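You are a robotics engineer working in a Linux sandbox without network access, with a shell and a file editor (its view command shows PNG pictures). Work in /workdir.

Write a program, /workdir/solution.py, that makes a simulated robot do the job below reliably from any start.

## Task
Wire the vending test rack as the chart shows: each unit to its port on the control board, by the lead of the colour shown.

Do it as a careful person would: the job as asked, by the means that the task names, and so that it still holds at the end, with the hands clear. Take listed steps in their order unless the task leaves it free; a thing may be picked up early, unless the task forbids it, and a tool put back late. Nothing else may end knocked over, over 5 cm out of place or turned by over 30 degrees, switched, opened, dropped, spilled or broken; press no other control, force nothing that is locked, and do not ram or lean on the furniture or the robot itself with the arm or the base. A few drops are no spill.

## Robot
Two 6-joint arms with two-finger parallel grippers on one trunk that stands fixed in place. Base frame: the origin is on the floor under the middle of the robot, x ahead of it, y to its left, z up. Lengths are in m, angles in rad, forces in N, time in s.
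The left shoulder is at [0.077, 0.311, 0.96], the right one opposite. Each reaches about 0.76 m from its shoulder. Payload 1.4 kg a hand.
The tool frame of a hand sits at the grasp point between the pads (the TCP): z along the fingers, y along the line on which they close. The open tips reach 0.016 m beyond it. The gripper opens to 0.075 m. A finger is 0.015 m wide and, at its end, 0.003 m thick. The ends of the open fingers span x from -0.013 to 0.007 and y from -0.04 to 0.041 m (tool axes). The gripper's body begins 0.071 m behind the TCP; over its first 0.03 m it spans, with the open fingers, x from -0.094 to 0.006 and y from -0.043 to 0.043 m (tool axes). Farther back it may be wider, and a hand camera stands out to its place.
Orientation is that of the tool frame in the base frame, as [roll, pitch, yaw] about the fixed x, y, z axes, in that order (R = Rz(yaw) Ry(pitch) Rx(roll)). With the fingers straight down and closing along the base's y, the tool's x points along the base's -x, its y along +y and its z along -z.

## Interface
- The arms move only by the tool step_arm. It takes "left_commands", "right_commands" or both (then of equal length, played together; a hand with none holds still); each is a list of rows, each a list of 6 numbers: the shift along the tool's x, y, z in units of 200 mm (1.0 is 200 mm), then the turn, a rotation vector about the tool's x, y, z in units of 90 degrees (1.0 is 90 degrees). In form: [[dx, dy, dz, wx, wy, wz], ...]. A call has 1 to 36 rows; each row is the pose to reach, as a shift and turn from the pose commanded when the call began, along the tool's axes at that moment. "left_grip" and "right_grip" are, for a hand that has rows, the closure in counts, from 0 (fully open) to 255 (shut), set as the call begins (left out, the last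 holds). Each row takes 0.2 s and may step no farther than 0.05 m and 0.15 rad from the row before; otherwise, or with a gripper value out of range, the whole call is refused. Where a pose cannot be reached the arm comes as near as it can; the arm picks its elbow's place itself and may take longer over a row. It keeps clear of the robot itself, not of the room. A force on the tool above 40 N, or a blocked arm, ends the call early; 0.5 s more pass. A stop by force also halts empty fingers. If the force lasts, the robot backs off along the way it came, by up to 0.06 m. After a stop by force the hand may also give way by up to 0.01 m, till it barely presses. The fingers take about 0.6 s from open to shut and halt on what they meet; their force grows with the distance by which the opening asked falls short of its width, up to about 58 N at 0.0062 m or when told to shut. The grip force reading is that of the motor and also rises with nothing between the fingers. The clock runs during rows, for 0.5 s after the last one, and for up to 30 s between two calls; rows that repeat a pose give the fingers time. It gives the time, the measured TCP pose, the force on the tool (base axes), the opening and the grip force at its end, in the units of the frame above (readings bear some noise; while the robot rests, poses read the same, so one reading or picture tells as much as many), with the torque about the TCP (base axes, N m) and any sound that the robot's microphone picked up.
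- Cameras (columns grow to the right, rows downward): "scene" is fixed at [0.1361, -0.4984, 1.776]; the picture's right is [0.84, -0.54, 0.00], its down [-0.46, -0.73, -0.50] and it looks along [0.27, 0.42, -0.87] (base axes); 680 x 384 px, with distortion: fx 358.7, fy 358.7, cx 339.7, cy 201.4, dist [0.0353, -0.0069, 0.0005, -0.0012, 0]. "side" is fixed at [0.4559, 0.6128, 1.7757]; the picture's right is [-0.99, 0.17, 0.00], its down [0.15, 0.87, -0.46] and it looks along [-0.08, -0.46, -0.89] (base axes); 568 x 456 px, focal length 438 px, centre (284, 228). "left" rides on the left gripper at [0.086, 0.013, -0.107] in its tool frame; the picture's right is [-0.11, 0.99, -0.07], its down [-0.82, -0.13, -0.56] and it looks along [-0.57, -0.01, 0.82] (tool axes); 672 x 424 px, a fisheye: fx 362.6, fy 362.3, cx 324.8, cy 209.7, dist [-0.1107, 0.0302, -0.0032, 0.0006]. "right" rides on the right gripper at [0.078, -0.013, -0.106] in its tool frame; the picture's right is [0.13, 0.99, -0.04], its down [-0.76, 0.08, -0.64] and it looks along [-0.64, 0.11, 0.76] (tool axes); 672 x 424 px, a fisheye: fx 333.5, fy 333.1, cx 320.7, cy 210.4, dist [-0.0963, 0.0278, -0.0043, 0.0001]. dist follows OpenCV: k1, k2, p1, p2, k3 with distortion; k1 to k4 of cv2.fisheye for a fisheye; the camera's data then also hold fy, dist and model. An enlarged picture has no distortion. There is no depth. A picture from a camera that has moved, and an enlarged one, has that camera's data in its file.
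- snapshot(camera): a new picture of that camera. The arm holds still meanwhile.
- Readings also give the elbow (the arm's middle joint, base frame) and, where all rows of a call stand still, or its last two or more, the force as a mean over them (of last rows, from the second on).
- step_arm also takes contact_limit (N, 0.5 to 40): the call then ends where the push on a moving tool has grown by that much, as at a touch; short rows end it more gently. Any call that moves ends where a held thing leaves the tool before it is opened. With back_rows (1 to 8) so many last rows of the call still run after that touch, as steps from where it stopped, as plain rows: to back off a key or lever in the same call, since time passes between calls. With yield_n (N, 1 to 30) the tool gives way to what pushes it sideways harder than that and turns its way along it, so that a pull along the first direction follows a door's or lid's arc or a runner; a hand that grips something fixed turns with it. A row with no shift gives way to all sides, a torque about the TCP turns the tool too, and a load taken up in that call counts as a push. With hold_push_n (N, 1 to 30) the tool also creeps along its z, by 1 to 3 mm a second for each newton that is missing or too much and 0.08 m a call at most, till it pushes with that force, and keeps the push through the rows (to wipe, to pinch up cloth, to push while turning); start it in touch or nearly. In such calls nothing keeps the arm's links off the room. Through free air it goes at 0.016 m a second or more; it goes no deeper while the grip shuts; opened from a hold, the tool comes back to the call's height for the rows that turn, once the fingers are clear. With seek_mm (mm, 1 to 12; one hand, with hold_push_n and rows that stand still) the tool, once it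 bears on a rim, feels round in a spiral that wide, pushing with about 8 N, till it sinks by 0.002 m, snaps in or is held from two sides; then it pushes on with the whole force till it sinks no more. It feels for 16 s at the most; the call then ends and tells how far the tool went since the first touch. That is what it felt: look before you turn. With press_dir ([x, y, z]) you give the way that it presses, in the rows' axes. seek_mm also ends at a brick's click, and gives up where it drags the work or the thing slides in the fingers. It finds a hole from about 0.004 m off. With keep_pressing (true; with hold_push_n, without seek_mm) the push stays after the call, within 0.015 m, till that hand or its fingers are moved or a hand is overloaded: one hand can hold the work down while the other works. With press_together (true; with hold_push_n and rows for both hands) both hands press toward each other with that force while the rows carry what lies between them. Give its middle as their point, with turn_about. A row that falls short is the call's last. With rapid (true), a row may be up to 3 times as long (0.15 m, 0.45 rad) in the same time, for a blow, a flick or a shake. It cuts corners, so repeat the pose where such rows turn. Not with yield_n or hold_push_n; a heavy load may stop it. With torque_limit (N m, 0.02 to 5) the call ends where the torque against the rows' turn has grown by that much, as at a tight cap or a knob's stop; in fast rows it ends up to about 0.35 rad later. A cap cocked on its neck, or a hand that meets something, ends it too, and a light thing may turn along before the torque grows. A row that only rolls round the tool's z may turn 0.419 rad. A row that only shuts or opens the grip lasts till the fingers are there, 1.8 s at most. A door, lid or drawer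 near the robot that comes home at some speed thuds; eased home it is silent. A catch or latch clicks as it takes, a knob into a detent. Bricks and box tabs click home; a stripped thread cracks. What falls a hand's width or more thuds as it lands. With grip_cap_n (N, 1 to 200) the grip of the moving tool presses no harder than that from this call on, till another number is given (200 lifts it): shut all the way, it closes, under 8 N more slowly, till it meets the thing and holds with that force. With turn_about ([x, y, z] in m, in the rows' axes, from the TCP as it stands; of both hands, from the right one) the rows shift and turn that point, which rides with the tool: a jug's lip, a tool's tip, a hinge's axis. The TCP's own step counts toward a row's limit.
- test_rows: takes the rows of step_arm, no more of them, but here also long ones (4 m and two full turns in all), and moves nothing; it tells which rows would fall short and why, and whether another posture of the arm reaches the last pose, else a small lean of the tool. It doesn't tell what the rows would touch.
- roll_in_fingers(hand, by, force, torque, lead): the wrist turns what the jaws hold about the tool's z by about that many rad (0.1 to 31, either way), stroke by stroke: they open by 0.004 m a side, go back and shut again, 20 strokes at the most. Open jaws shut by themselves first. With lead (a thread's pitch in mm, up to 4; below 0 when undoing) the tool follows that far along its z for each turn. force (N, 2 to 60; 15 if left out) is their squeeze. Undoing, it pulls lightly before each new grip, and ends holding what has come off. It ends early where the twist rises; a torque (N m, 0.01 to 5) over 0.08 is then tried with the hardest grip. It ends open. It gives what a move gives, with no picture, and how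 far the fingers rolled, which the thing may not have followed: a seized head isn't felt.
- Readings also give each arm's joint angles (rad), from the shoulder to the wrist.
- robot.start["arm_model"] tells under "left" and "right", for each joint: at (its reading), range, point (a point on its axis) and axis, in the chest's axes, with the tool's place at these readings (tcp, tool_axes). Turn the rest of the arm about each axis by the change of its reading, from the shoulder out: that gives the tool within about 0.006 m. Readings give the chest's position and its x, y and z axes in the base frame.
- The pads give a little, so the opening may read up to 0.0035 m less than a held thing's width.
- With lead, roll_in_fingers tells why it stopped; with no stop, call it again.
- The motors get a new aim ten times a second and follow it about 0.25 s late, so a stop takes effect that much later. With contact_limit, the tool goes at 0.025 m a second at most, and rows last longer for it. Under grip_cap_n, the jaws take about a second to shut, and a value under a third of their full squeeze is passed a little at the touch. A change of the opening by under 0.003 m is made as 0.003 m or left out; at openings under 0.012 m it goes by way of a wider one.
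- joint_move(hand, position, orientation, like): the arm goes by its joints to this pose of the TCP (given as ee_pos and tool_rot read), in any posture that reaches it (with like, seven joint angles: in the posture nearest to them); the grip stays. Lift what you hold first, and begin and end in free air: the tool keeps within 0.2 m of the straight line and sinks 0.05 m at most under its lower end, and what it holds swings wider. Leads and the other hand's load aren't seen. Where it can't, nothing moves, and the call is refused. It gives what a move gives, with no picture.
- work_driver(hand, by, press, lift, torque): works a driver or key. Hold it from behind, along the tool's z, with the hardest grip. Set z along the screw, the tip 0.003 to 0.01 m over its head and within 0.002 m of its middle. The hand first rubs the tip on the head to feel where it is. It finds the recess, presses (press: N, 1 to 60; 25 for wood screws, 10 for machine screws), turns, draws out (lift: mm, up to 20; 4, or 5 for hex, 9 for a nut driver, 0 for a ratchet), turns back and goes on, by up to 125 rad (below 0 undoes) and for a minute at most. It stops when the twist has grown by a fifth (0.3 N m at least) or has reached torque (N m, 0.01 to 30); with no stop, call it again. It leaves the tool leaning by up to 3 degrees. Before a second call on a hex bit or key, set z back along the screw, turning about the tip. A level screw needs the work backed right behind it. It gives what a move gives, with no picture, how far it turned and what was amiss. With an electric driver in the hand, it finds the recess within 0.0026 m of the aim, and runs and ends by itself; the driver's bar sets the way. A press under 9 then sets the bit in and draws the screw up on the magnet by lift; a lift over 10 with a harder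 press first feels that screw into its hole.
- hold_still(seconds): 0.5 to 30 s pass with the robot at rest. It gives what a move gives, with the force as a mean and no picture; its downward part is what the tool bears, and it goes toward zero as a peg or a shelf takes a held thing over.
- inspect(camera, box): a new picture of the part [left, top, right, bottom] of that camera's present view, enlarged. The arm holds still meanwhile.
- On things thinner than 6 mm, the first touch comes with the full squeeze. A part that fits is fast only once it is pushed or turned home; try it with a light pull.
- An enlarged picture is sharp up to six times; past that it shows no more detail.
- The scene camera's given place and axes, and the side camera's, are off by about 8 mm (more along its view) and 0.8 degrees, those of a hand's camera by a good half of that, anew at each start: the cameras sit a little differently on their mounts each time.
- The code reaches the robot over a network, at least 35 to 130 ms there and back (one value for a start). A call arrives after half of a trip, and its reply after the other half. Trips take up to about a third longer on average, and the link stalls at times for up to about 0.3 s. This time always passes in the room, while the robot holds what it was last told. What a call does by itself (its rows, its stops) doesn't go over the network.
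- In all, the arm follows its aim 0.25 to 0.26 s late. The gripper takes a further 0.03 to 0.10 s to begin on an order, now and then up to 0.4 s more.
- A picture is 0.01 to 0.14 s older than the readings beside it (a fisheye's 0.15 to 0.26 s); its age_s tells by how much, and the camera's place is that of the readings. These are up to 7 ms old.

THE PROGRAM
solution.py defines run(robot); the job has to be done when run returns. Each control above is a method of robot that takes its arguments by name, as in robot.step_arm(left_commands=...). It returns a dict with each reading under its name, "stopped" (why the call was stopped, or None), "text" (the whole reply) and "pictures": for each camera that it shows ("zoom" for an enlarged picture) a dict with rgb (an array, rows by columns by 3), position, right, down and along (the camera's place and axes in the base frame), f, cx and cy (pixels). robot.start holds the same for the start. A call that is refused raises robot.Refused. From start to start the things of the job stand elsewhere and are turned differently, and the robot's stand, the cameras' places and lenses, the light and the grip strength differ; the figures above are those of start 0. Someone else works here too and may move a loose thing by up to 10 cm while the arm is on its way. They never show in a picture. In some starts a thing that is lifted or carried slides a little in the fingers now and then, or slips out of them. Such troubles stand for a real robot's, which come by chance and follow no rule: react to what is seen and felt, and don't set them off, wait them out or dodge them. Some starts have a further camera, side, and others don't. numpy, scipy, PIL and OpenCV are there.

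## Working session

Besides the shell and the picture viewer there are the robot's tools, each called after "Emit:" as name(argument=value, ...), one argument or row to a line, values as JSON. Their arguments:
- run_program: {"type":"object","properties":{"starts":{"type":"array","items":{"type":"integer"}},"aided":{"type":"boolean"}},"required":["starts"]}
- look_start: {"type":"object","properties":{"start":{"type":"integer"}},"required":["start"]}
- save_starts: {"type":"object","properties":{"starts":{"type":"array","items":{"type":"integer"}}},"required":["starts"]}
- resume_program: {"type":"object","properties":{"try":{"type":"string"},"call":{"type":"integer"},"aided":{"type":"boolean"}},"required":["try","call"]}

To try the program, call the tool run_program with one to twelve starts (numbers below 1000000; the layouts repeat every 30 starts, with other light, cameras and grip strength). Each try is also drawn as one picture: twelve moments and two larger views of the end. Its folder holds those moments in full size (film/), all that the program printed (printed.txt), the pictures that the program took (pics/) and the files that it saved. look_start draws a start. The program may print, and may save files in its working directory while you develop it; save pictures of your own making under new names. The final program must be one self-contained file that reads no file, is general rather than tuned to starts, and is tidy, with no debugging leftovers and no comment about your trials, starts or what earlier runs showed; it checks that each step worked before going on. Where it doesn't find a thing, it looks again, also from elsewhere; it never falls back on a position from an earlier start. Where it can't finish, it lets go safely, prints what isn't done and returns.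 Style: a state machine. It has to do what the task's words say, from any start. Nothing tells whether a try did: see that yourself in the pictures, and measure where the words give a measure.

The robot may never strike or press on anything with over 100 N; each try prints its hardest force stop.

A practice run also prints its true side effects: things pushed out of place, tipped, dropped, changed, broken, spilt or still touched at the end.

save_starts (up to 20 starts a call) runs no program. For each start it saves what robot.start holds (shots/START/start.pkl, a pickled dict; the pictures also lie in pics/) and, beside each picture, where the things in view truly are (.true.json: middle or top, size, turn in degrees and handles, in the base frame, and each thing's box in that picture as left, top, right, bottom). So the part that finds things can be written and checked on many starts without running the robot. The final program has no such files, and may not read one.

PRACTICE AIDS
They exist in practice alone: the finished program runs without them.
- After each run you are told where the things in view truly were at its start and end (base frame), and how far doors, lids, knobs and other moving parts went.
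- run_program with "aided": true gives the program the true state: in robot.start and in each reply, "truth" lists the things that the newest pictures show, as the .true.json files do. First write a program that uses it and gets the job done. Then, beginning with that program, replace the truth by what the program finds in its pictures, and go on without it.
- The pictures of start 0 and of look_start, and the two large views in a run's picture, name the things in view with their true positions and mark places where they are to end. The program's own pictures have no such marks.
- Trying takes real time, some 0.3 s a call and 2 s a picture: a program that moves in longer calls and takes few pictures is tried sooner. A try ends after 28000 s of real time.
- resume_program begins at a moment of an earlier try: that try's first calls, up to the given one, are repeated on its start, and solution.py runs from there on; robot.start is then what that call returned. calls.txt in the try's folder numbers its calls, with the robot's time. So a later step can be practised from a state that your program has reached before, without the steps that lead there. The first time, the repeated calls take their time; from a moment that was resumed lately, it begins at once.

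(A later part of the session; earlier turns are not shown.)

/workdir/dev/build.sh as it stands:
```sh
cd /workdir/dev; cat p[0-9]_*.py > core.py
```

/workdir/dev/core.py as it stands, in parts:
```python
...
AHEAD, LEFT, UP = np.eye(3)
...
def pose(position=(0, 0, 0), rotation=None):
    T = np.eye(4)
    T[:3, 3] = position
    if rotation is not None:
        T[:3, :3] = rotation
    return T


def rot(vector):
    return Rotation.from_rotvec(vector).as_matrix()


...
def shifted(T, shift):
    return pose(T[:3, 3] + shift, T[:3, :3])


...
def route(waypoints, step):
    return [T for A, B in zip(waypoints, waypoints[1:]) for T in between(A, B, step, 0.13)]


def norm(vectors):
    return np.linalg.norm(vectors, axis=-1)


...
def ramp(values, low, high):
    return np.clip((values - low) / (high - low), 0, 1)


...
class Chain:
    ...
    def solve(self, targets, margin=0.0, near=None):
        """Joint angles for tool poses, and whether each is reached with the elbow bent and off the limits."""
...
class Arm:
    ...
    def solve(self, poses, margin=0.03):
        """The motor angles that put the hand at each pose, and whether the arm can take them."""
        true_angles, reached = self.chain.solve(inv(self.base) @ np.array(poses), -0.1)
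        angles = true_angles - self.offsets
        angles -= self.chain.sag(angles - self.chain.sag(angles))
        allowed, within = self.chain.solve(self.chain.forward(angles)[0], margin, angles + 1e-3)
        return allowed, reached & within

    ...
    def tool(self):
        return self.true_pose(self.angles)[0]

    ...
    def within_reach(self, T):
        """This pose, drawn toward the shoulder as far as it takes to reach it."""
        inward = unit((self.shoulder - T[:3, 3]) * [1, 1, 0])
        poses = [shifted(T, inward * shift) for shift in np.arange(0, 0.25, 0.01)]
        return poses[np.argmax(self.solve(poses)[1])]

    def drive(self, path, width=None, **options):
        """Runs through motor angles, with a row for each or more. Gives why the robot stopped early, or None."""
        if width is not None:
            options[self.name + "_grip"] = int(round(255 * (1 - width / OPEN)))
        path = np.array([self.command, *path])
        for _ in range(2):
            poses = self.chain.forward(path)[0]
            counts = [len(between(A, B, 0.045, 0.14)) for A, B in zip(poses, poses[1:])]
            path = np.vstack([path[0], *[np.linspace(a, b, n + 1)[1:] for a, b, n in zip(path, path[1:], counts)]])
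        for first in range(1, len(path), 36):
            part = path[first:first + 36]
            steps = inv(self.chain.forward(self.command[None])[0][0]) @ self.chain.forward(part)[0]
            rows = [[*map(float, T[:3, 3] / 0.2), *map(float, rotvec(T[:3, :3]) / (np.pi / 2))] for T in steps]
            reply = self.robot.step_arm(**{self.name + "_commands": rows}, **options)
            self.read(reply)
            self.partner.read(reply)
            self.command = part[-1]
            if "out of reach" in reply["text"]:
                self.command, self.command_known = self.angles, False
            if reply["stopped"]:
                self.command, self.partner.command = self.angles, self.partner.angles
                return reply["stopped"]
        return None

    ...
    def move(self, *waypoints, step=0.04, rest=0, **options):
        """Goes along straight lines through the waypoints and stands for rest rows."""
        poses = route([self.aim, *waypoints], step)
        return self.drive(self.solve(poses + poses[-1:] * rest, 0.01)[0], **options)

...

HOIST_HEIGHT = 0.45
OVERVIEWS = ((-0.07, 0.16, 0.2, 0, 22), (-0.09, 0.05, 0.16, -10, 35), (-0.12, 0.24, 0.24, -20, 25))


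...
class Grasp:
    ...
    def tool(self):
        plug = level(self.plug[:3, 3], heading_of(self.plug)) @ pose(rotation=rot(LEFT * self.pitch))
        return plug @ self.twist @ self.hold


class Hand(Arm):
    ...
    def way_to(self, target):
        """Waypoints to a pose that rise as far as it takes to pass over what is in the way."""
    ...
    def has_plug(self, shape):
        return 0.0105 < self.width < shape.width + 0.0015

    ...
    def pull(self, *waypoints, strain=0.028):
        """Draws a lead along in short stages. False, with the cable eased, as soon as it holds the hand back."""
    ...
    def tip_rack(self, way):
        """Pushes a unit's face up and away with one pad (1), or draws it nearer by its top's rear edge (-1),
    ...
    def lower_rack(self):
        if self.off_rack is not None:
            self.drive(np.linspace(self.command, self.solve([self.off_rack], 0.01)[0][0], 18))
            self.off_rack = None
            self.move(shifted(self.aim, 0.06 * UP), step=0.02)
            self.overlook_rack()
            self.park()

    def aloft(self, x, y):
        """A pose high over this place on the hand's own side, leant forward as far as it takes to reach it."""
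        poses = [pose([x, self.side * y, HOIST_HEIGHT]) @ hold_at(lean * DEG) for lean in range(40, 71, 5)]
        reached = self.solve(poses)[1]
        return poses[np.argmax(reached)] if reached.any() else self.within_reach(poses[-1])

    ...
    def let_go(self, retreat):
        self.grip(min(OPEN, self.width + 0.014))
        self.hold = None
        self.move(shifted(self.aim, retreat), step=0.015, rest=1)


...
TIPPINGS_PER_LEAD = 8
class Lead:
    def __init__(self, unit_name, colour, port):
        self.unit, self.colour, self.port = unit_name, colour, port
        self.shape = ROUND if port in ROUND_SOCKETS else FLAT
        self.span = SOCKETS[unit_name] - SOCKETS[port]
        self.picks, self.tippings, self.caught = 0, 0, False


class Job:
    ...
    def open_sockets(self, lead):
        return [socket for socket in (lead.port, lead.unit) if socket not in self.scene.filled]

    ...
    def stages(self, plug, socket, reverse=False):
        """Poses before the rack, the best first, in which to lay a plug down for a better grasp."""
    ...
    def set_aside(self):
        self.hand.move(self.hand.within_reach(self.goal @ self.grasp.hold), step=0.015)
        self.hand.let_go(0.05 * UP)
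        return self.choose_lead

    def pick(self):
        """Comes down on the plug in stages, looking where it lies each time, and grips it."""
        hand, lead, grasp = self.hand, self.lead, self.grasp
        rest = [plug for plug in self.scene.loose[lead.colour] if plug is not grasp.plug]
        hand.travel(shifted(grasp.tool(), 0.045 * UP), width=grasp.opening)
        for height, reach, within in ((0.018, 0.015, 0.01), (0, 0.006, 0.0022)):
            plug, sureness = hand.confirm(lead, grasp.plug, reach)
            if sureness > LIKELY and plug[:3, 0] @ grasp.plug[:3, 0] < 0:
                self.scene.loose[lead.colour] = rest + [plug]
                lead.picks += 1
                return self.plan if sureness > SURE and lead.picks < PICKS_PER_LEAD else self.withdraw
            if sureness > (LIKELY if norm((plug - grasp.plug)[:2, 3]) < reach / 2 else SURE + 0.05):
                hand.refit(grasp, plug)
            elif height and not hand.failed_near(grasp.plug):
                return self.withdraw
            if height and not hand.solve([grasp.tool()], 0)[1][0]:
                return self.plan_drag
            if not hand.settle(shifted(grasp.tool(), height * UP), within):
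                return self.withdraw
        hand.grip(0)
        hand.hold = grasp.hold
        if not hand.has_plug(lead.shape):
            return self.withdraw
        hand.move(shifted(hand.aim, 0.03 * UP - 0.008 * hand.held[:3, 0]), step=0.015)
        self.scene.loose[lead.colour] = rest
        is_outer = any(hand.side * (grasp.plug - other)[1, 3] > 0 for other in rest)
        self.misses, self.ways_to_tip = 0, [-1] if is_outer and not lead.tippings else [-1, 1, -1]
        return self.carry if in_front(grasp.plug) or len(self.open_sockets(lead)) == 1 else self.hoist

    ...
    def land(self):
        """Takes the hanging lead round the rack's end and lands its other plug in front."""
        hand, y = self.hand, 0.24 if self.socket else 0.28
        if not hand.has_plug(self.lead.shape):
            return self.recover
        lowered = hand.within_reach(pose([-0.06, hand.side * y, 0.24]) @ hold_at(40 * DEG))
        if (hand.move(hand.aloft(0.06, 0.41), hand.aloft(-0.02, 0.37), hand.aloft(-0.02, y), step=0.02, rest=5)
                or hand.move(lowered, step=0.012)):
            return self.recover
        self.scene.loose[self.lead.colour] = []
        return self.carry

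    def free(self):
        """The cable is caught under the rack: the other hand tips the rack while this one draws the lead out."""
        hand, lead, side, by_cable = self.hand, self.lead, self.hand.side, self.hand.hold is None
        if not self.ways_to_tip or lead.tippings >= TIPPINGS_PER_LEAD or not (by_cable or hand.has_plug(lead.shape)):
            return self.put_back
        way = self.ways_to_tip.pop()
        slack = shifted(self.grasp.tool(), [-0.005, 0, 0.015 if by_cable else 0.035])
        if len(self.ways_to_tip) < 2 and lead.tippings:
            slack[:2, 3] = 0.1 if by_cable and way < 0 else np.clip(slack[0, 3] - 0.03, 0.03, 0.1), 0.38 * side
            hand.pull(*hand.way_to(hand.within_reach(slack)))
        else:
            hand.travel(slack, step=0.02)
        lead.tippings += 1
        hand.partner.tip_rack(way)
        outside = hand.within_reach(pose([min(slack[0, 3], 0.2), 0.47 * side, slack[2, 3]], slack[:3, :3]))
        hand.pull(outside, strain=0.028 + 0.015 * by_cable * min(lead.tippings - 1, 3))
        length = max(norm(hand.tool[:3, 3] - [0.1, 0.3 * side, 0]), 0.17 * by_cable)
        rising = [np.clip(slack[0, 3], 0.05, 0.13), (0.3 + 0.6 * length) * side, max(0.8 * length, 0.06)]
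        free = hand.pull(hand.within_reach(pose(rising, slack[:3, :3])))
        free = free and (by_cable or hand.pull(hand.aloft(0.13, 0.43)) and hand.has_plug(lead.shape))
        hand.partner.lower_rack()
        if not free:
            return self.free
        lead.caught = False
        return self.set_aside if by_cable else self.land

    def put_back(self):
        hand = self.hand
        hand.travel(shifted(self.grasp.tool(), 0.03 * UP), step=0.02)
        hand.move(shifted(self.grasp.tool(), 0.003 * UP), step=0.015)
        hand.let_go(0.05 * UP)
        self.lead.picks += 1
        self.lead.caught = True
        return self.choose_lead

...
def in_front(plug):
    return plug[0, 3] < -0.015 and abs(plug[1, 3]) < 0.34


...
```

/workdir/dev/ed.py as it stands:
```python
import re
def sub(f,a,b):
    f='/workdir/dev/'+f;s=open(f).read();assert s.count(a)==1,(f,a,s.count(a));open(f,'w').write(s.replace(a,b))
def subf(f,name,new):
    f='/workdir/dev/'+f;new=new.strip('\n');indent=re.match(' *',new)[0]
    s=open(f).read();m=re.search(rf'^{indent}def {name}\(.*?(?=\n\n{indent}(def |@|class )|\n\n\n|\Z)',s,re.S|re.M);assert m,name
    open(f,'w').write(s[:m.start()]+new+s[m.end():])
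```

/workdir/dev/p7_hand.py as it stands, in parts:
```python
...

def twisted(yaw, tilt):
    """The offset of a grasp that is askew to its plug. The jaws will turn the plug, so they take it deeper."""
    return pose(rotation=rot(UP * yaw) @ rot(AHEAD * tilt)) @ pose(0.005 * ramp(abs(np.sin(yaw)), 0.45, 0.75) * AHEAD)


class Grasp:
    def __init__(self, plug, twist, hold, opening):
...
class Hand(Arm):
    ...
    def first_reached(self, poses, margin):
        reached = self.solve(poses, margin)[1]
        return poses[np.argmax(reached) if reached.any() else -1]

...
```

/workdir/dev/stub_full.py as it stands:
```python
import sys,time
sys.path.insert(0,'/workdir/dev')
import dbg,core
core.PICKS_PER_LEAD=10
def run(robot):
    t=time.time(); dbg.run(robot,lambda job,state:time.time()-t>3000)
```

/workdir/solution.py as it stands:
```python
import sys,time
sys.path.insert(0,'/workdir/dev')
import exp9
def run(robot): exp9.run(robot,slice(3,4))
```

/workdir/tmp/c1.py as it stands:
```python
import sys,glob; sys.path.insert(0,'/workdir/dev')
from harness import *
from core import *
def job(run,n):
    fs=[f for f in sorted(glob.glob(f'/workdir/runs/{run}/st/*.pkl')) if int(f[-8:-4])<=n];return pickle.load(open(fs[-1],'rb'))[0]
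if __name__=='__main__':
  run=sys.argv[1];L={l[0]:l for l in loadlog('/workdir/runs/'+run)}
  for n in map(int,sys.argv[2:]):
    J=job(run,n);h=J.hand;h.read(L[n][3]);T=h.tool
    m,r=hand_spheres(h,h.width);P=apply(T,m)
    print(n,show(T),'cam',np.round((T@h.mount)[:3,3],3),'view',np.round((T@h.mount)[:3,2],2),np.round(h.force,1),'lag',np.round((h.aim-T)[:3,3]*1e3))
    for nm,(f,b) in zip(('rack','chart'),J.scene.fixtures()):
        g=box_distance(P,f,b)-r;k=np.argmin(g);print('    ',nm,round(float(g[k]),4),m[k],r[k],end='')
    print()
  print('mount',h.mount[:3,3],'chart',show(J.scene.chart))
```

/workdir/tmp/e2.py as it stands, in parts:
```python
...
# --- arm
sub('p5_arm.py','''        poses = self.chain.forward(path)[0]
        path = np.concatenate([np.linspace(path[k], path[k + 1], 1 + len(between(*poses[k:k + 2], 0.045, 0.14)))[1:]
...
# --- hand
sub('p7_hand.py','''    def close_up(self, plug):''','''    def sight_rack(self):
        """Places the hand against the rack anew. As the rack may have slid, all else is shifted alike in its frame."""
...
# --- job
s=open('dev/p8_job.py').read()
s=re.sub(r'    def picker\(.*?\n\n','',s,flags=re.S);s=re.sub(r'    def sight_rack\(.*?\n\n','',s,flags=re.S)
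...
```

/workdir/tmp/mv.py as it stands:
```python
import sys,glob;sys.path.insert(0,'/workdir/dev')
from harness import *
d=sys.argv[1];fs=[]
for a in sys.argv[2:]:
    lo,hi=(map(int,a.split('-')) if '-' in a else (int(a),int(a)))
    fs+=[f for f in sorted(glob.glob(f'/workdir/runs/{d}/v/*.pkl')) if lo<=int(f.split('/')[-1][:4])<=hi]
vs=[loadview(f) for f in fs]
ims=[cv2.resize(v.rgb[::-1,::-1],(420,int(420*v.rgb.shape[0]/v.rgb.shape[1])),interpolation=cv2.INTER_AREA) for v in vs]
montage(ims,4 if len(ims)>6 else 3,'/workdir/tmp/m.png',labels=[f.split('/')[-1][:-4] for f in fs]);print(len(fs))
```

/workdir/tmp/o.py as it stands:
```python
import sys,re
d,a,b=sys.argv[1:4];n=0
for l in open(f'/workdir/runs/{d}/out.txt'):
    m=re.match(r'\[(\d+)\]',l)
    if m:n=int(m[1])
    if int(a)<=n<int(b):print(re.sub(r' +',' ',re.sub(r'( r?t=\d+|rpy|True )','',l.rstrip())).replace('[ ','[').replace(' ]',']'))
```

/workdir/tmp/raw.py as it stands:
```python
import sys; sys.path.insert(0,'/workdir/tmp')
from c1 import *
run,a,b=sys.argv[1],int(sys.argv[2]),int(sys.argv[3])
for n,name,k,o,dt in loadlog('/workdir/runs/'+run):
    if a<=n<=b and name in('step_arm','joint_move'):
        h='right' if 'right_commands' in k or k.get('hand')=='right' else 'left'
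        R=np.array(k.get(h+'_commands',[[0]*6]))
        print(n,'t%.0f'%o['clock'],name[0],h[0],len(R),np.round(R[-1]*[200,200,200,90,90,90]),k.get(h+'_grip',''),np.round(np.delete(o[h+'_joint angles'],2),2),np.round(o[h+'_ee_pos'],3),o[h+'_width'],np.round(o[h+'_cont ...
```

```bash
cd /workdir && cat > tmp/e.py <<'E'
import sys; sys.path.insert(0,'/workdir/dev')
from ed import *
subf('p7_hand.py','pull','''    def pull(self, *waypoints, strain=LIGHT_STRAIN):
        """Draws a lead along in short stages. False, with the cable eased, as soon as it holds the hand back."""
        eased = self.aim
        for stage in route([self.aim, *waypoints], 0.03):
            if self.move(stage, step=0.025) or self.lag > strain:
                self.move(eased, step=0.025)
                return False
            eased = stage if self.lag < LIGHT_STRAIN else eased
        return True
''')
sub('p7_hand.py','HOIST_HEIGHT = 0.45\n','HOIST_HEIGHT = 0.45\nLIGHT_STRAIN, FIRM_STRAIN = 0.028, 0.055\n')
subf('p8_job.py','free','''    def free(self):
        """The cable is caught under the rack: the other hand tips the rack while this one draws the lead out."""
        hand, lead, side, by_cable = self.hand, self.lead, self.hand.side, self.hand.hold is None
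        lead.hangs_free = False
        if not self.ways_to_tip or lead.tippings >= TIPPINGS_PER_LEAD or not (by_cable or hand.has_plug(lead.shape)):
            return self.put_back
        way = self.ways_to_tip.pop()
        slack = shifted(self.grasp.tool(), [-0.005, 0, 0.015 if by_cable else 0.035])
        if len(self.ways_to_tip) < 2 and lead.tippings:
            slack[:2, 3] = 0.1 if by_cable and way < 0 else np.clip(slack[0, 3] - 0.03, 0.03, 0.1), 0.38 * side
            hand.pull(*hand.way_to(hand.within_reach(slack)))
        else:
            hand.pull(slack)
        lead.tippings += 1
        hand.partner.tip_rack(way)
        height, strain = (0.06, FIRM_STRAIN) if by_cable and way > 0 else (slack[2, 3], LIGHT_STRAIN)
        hand.pull(hand.within_reach(pose([min(slack[0, 3], 0.2), 0.47 * side, height], slack[:3, :3])), strain=strain)
        length = max(norm(hand.tool[:3, 3] - [0.1, 0.3 * side, 0]), 0.17 * by_cable)
        rising = [np.clip(slack[0, 3], 0.05, 0.13), (0.3 + 0.6 * length) * side, max(0.8 * length, 0.06)]
        free = hand.pull(hand.within_reach(pose(rising, slack[:3, :3])))
        free = free and (by_cable or hand.pull(hand.aloft(0.13, 0.43)) and hand.has_plug(lead.shape))
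        hand.partner.lower_rack()
        if not free:
            return self.free
        lead.caught = False
        return self.set_aside if by_cable else self.land
''')
subf('p8_job.py','put_back','''    def put_back(self):
        self.hand.pull(shifted(self.grasp.tool(), 0.03 * UP), shifted(self.grasp.tool(), 0.003 * UP))
        self.hand.let_go(0.05 * UP)
        self.lead.picks += 1
        self.lead.caught = True
        return self.choose_lead
''')
sub('p8_job.py','self.hand.move(self.hand.within_reach(self.goal @ self.grasp.hold), step=0.015)','self.hand.pull(self.hand.within_reach(self.goal @ self.grasp.hold))')
sub('p8_job.py','self.picks, self.tippings, self.caught = 0, 0, False','self.picks, self.tippings, self.caught, self.hangs_free = 0, 0, False, True')
sub('p8_job.py','        return self.carry if in_front(grasp.plug) or len(self.open_sockets(lead)) == 1 else self.hoist','''        in_the_open = in_front(grasp.plug) and lead.hangs_free
        return self.carry if in_the_open or len(self.open_sockets(lead)) == 1 else self.hoist''')
sub('p8_job.py','''        self.scene.loose[self.lead.colour] = []
        return self.carry''','''        self.scene.loose[self.lead.colour], self.lead.hangs_free = [], True
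        return self.carry''')
sub('p5_arm.py','''                self.command, self.partner.command = self.angles, self.partner.angles
''','''                for arm in (self, self.partner):
                    arm.command, arm.command_known = arm.angles, False
''')
E
python tmp/e.py; sh dev/build.sh; grep -n "first_reached" dev/core.py; sed -n '/def aloft/,/^$/p' dev/core.py; python tmp/o.py 047_start96 46 90 | cut -c1-200
```

```text
1186:    def first_reached(self, poses, margin):
1200:        self.off_rack = self.first_reached([shifted(T, gap * AHEAD) @ pose(-contact) for T in touches], 0.12)
    def aloft(self, x, y):
        """A pose high over this place on the hand's own side, leant forward as far as it takes to reach it."""
        poses = [pose([x, self.side * y, HOIST_HEIGHT]) @ hold_at(lean * DEG) for lean in range(40, 71, 5)]
        reached = self.solve(poses)[1]
        return poses[np.argmax(reached)] if reached.any() else self.within_reach(poses[-1])

[46] LOCATE white None
 sight_rack W [476.7 87.3 747.9] [-0. 0.2 -0.1]
[50] PLAN white None ([153. -284.2 8.] [0. 2. -18.], [130.1 -351.7 7.] [0. 0. -18.])
 plan_grasp None
 plan_grasp (twist .] [13. 0. 35.] hold [-8. 0. 12.6] [180. 30. 180.] open 0.036 plug [150.2 -284.3 3.7] [-1.2 -2.5 -17.8], [-70. -245. 7.] [0. 0. -14.3])
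[50] PICK white None
 confirm ([149. -284.3 3.5] [-2.8 -1.9 -17.9], 0.93)
 settle [1. 3. -1.1]
 confirm ([148.2 -284.1 3.3] [3. 0.7 -15.], 0.76)
 settle [0.3 -0.3 -0.5]
[57] WITHDRAW white None
[59] CHOOSE_LEAD white None ([152.9 -281.2 8.] [0. 2. -14.], [130.1 -351.7 7.] [0. 0. -18.])
[59] LOCATE white None
 sight_rack W [477. 87. 748.] [-0. 0.2 -0.2]
[63] PLAN white None ([152.9 -281.2 8.] [0. 2. -14.], [130.1 -351.7 7.] [0. 0. -18.])
 plan_grasp None
 plan_grasp (twist [13. 0. 45.] hold [-8. 0. 12.6] [180. 30. 180.] open 0.036 plug [150.8 -281.8 4.7] [-0.2 -1.2 -13.3], [-70. -245. 7.] [0. 0. -14.3])
[63] PICK white None
 confirm ([149.1 -281.3 0.9] [-2.5 -1.5 -13.8], 0.93)
 settle [-3.4 0.6 -8.8]
 confirm ([149.1 -280.7 2.9] [-0.3 -3.6 -17.2], 0.58)
 settle [0.7 -0.4 0.2]
 !! right stopped in row 3 (right hand): the held thing left the tool; the commanded pose is now the measured one None [142. -282.5 46.7] [166.4 32.4 -159.] [-0.8 -0.6 -0.2]
[70] HOIST white None
 pull [134. -408. 456.]
END [] 0
FREED white
```

```bash
cd /workdir && python tmp/raw.py 047_start96 50 72 | cut -c1-170; sed -n 1,14p runs/047_start96/out.txt | cut -c1-150; python tmp/mv.py 047_start96 51-55 64-68
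```

```text
51 t70 s r 9 [-24. -90. 219.  10. -15.  49.] 133 [ 0.08  1.05  0.93  0.65  1.28 -0.12] [ 0.63  -0.209  0.823] 0.0361 [ 5. -1.  2.]  
53 t72 s r 4 [20. -1. 28.  1. -1. -0.]  [ 0.1   1.06  1.06  0.48  1.31 -0.1 ] [ 0.627 -0.202  0.788] 0.0361 [2. 0. 1.]  
55 t73 s r 3 [10. -6. 12. -3.  3. -1.]  [ 0.09  1.13  0.99  0.54  1.26 -0.15] [ 0.623 -0.203  0.769] 0.0361 [-15.  -0.   2.]  
56 t74 s r 2 [-3. -3. -1.  0.  0. -0.]  [ 0.09  1.14  0.96  0.55  1.26 -0.16] [ 0.626 -0.205  0.77 ] 0.0361 [-3.  1.  0.]  
57 t75 s r 3 [0. 0. 0. 0. 0. 0.] 255 [ 0.09  1.14  0.94  0.56  1.25 -0.15] [ 0.631 -0.203  0.778] 0.0 [-1. -0.  2.]  
58 t77 s r 3 [0. 0. 0. 0. 0. 0.] 207 [ 0.09  1.13  0.96  0.55  1.25 -0.15] [ 0.63  -0.203  0.778] 0.0141 [-3.  0.  2.]  
59 t78 s r 5 [-25.  10. -42.   0.  -0.  -0.]  [ 0.09  1.08  0.92  0.68  1.25 -0.16] [ 0.622 -0.204  0.812] 0.0141 [-0. -0. -1.]  
60 t81 s r 12 [  82.  224. -156.   20.    6.   12.] 0 [0.61 0.39 1.47 0.94 1.79 0.53] [ 0.41  -0.074  0.95 ] 0.0748 [ 1.  0. -1.]  
62 t84 s r 11 [-100. -186.  -19.  -23.    1.  -61.] 0 [ 0.08  0.66  0.8   1.49  1.28 -1.07] [ 0.502 -0.256  1.013] 0.0748 [-5. -0. -3.]  
64 t88 s r 9 [-28. -92. 220.   3. -14.  35.] 133 [ 0.08  1.18  0.66  0.87  1.18 -0.36] [ 0.631 -0.206  0.821] 0.0359 [-12.  -1.   1.]  
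66 t89 s r 4 [18. -3. 30.  1. -1. -0.]  [ 0.09  1.19  0.83  0.69  1.18 -0.36] [ 0.626 -0.201  0.777] 0.0359 [-4. -0.  0.]  
68 t90 s r 2 [ 1. -3.  7.  4. -3.  2.]  [ 0.09  1.14  0.98  0.53  1.22 -0.29] [ 0.63  -0.202  0.77 ] 0.0359 [ 4.  1. -0.]  
69 t91 s r 3 [0. 0. 0. 0. 0. 0.] 255 [ 0.1   1.13  0.98  0.52  1.21 -0.28] [ 0.631 -0.195  0.774] 0.0114 [ 4.  0. -1.]  
70 t93 s r 3 [ -9.   5. -29.   0.   0.   0.]  [ 0.09  1.05  1.01  0.56  1.21 -0.29] [ 0.624 -0.199  0.802] 0.0 [-1. -1. -0.] stopped in row 3 ( 
71 t94 s r 1 [-14.   4. -21.   0.  -0.  -0.]  [ 0.09  1.04  0.96  0.64  1.21 -0.29] [ 0.623 -0.199  0.82 ] 0.0 [-9. -1. -1.]  
72 t95 s r 2 [-14.   4. -21.   0.  -0.  -0.]  [ 0.09  1.01  0.91  0.72  1.21 -0.29] [ 0.623 -0.2    0.847] 0.0 [11.  1. -1.]  
[0] t=0 rt=0 CALIBRATE None None 
      calibrate True [474.1  93.5 745.5] rpy[-0.  0.  1.]
      centre_camera True [-4.1 -2.8  5.9]
      calibrate True [476.4  87.2 745.6] rpy[-0.   0.2 -0.8]
      calibrate True [472.1  92.4 743.4] rpy[-0.   0.   1.3]
      centre_camera True [-5.5  1.   0.9]
      calibrate True [476.5  87.4 748.6] rpy[-0.   0.2 -0.2]
[30] t=34 rt=41 STUDY_CHART None None 
[32] t=38 rt=44 SURVEY None None 
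END [] 0
   RACK ([0.531, 0.082, 0.81], -91.0, 0)
[45] t=54 rt=0 CHOOSE_LEAD None None 
[46] t=60 rt=3 LOCATE white None 
      sight_rack True W [476.7  87.3 747.9] rpy[-0.   0.2 -0.1]
4
```

View /workdir/tmp/m.png

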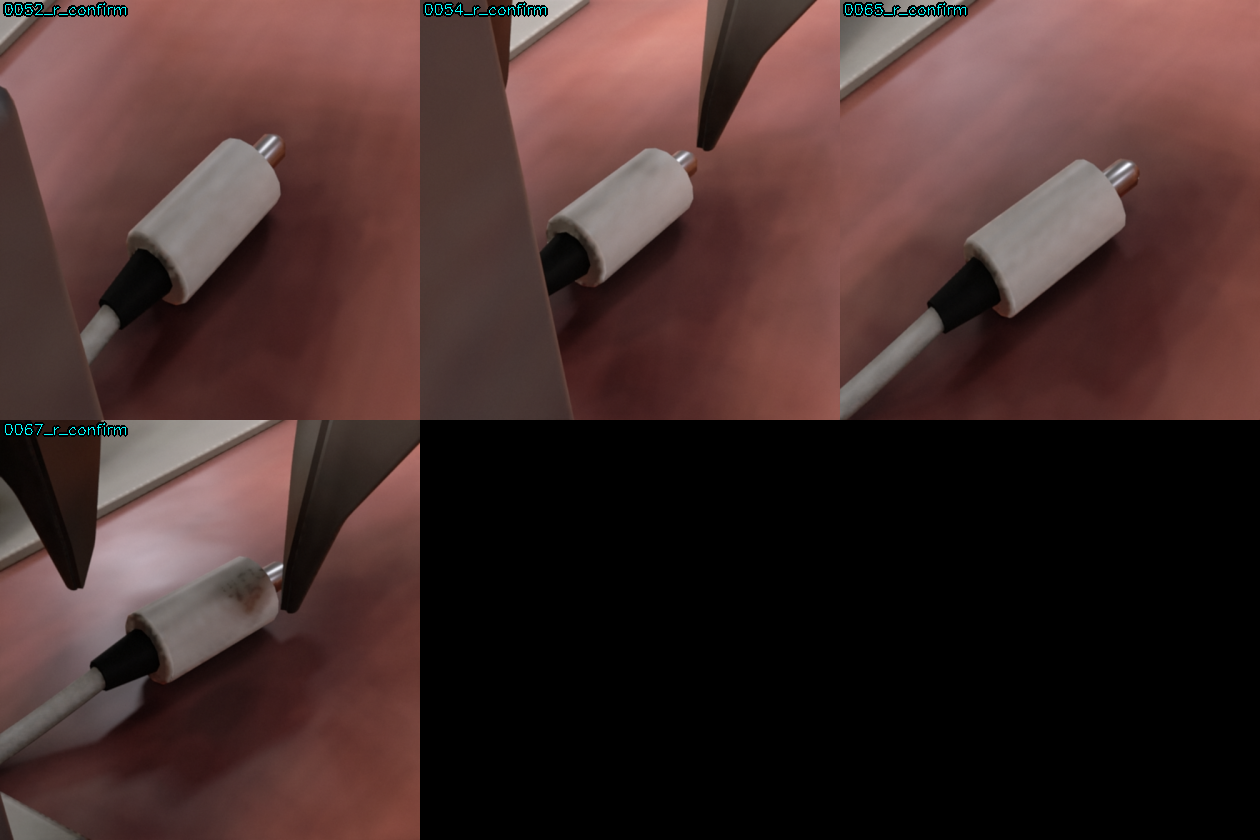

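```bash
cd /workdir && cat > tmp/e.py <<'E'
import sys; sys.path.insert(0,'/workdir/dev')
from ed import *
subf('p7_hand.py','twisted','''def twisted(yaw, tilt):
    """The offset of a grasp that is askew to its plug. The jaws will turn the plug, so they take it deeper."""
    askew = abs(np.sin(yaw))
    deeper = [0.005 * ramp(askew, 0.45, 0.75), 0, -0.0025 * ramp(askew, 0.3, 0.55)]
    return pose(rotation=rot(UP * yaw) @ rot(AHEAD * tilt)) @ pose(deeper)
''')
sub('p7_hand.py','''        reached = self.solve(poses)[1]
        return poses[np.argmax(reached)] if reached.any() else self.within_reach(poses[-1])''','''        return self.within_reach(self.first_reached(poses, 0.03))''')
E
python tmp/e.py; sh dev/build.sh; cp dev/stub_full.py solution.py; cat tmp/sum.py
```

```text
import sys,re,glob
ab=dict(CHOOSE_LEAD='',LOCATE='l',PLAN='',PICK='P',CARRY='c',ALIGN='a',ENTER='e',PUSH='u',CHECK='R',DRAG='D',PLAN_DRAG='',SET_ASIDE='s',PUT_BACK='T',BACK_OUT='b',REGRIP='G',HOIST='H',LAY_DOWN='L',RECOVER='X',FREE='F',LAND='',WITHDRAW='W')
for p in sys.argv[1:]:
  for d in sorted(glob.glob(f'/workdir/runs/{p}*'),key=lambda d:int(d.split('start')[1])):
    o='';col=None;last=''
    for l in open(d+'/out.txt'):
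        m=re.match(r'\[(\d+)\] t=(\d+) rt=(\d+) (\w+) (\w+) (\w+)',l)
        if m:
            if m[4]=='LOCATE' and m[5]!=col: col=m[5];o+=f'\n    {col}@{m[1]}:'
            o+=(' ' if m[4]=='LOCATE' else '')+ab.get(m[4],f'<{m[4].lower()}>' if col else '');last=m[0]
            if m[4]=='CHECK':o+=f'({m[6][:2]},{F})' if F else '';F=''
        elif 'press' in l:
            if 'snap' in l and F=='-':F=re.search(r' F (\S+)',l)[1]
        elif '!!' in l and ' None ' not in l:o+='!'
        elif 'plan_grasp None' in l:o+='-'
        elif 'measure_hold False' in l:o+='?'
        elif 'in_socket None' in l:o+='0'
        elif 'sight_rack False' in l:o+='#'
        elif 'centre_camera False' in l:o+=' nocentre'
        elif l.startswith('END') or 'Error' in l or 'Refused' in l:o+='\n    '+l.strip()[-70:]
        if m and m[4] in('ENTER','REGRIP'):F='-'
    print(d.split('/')[-1],last,o)
```

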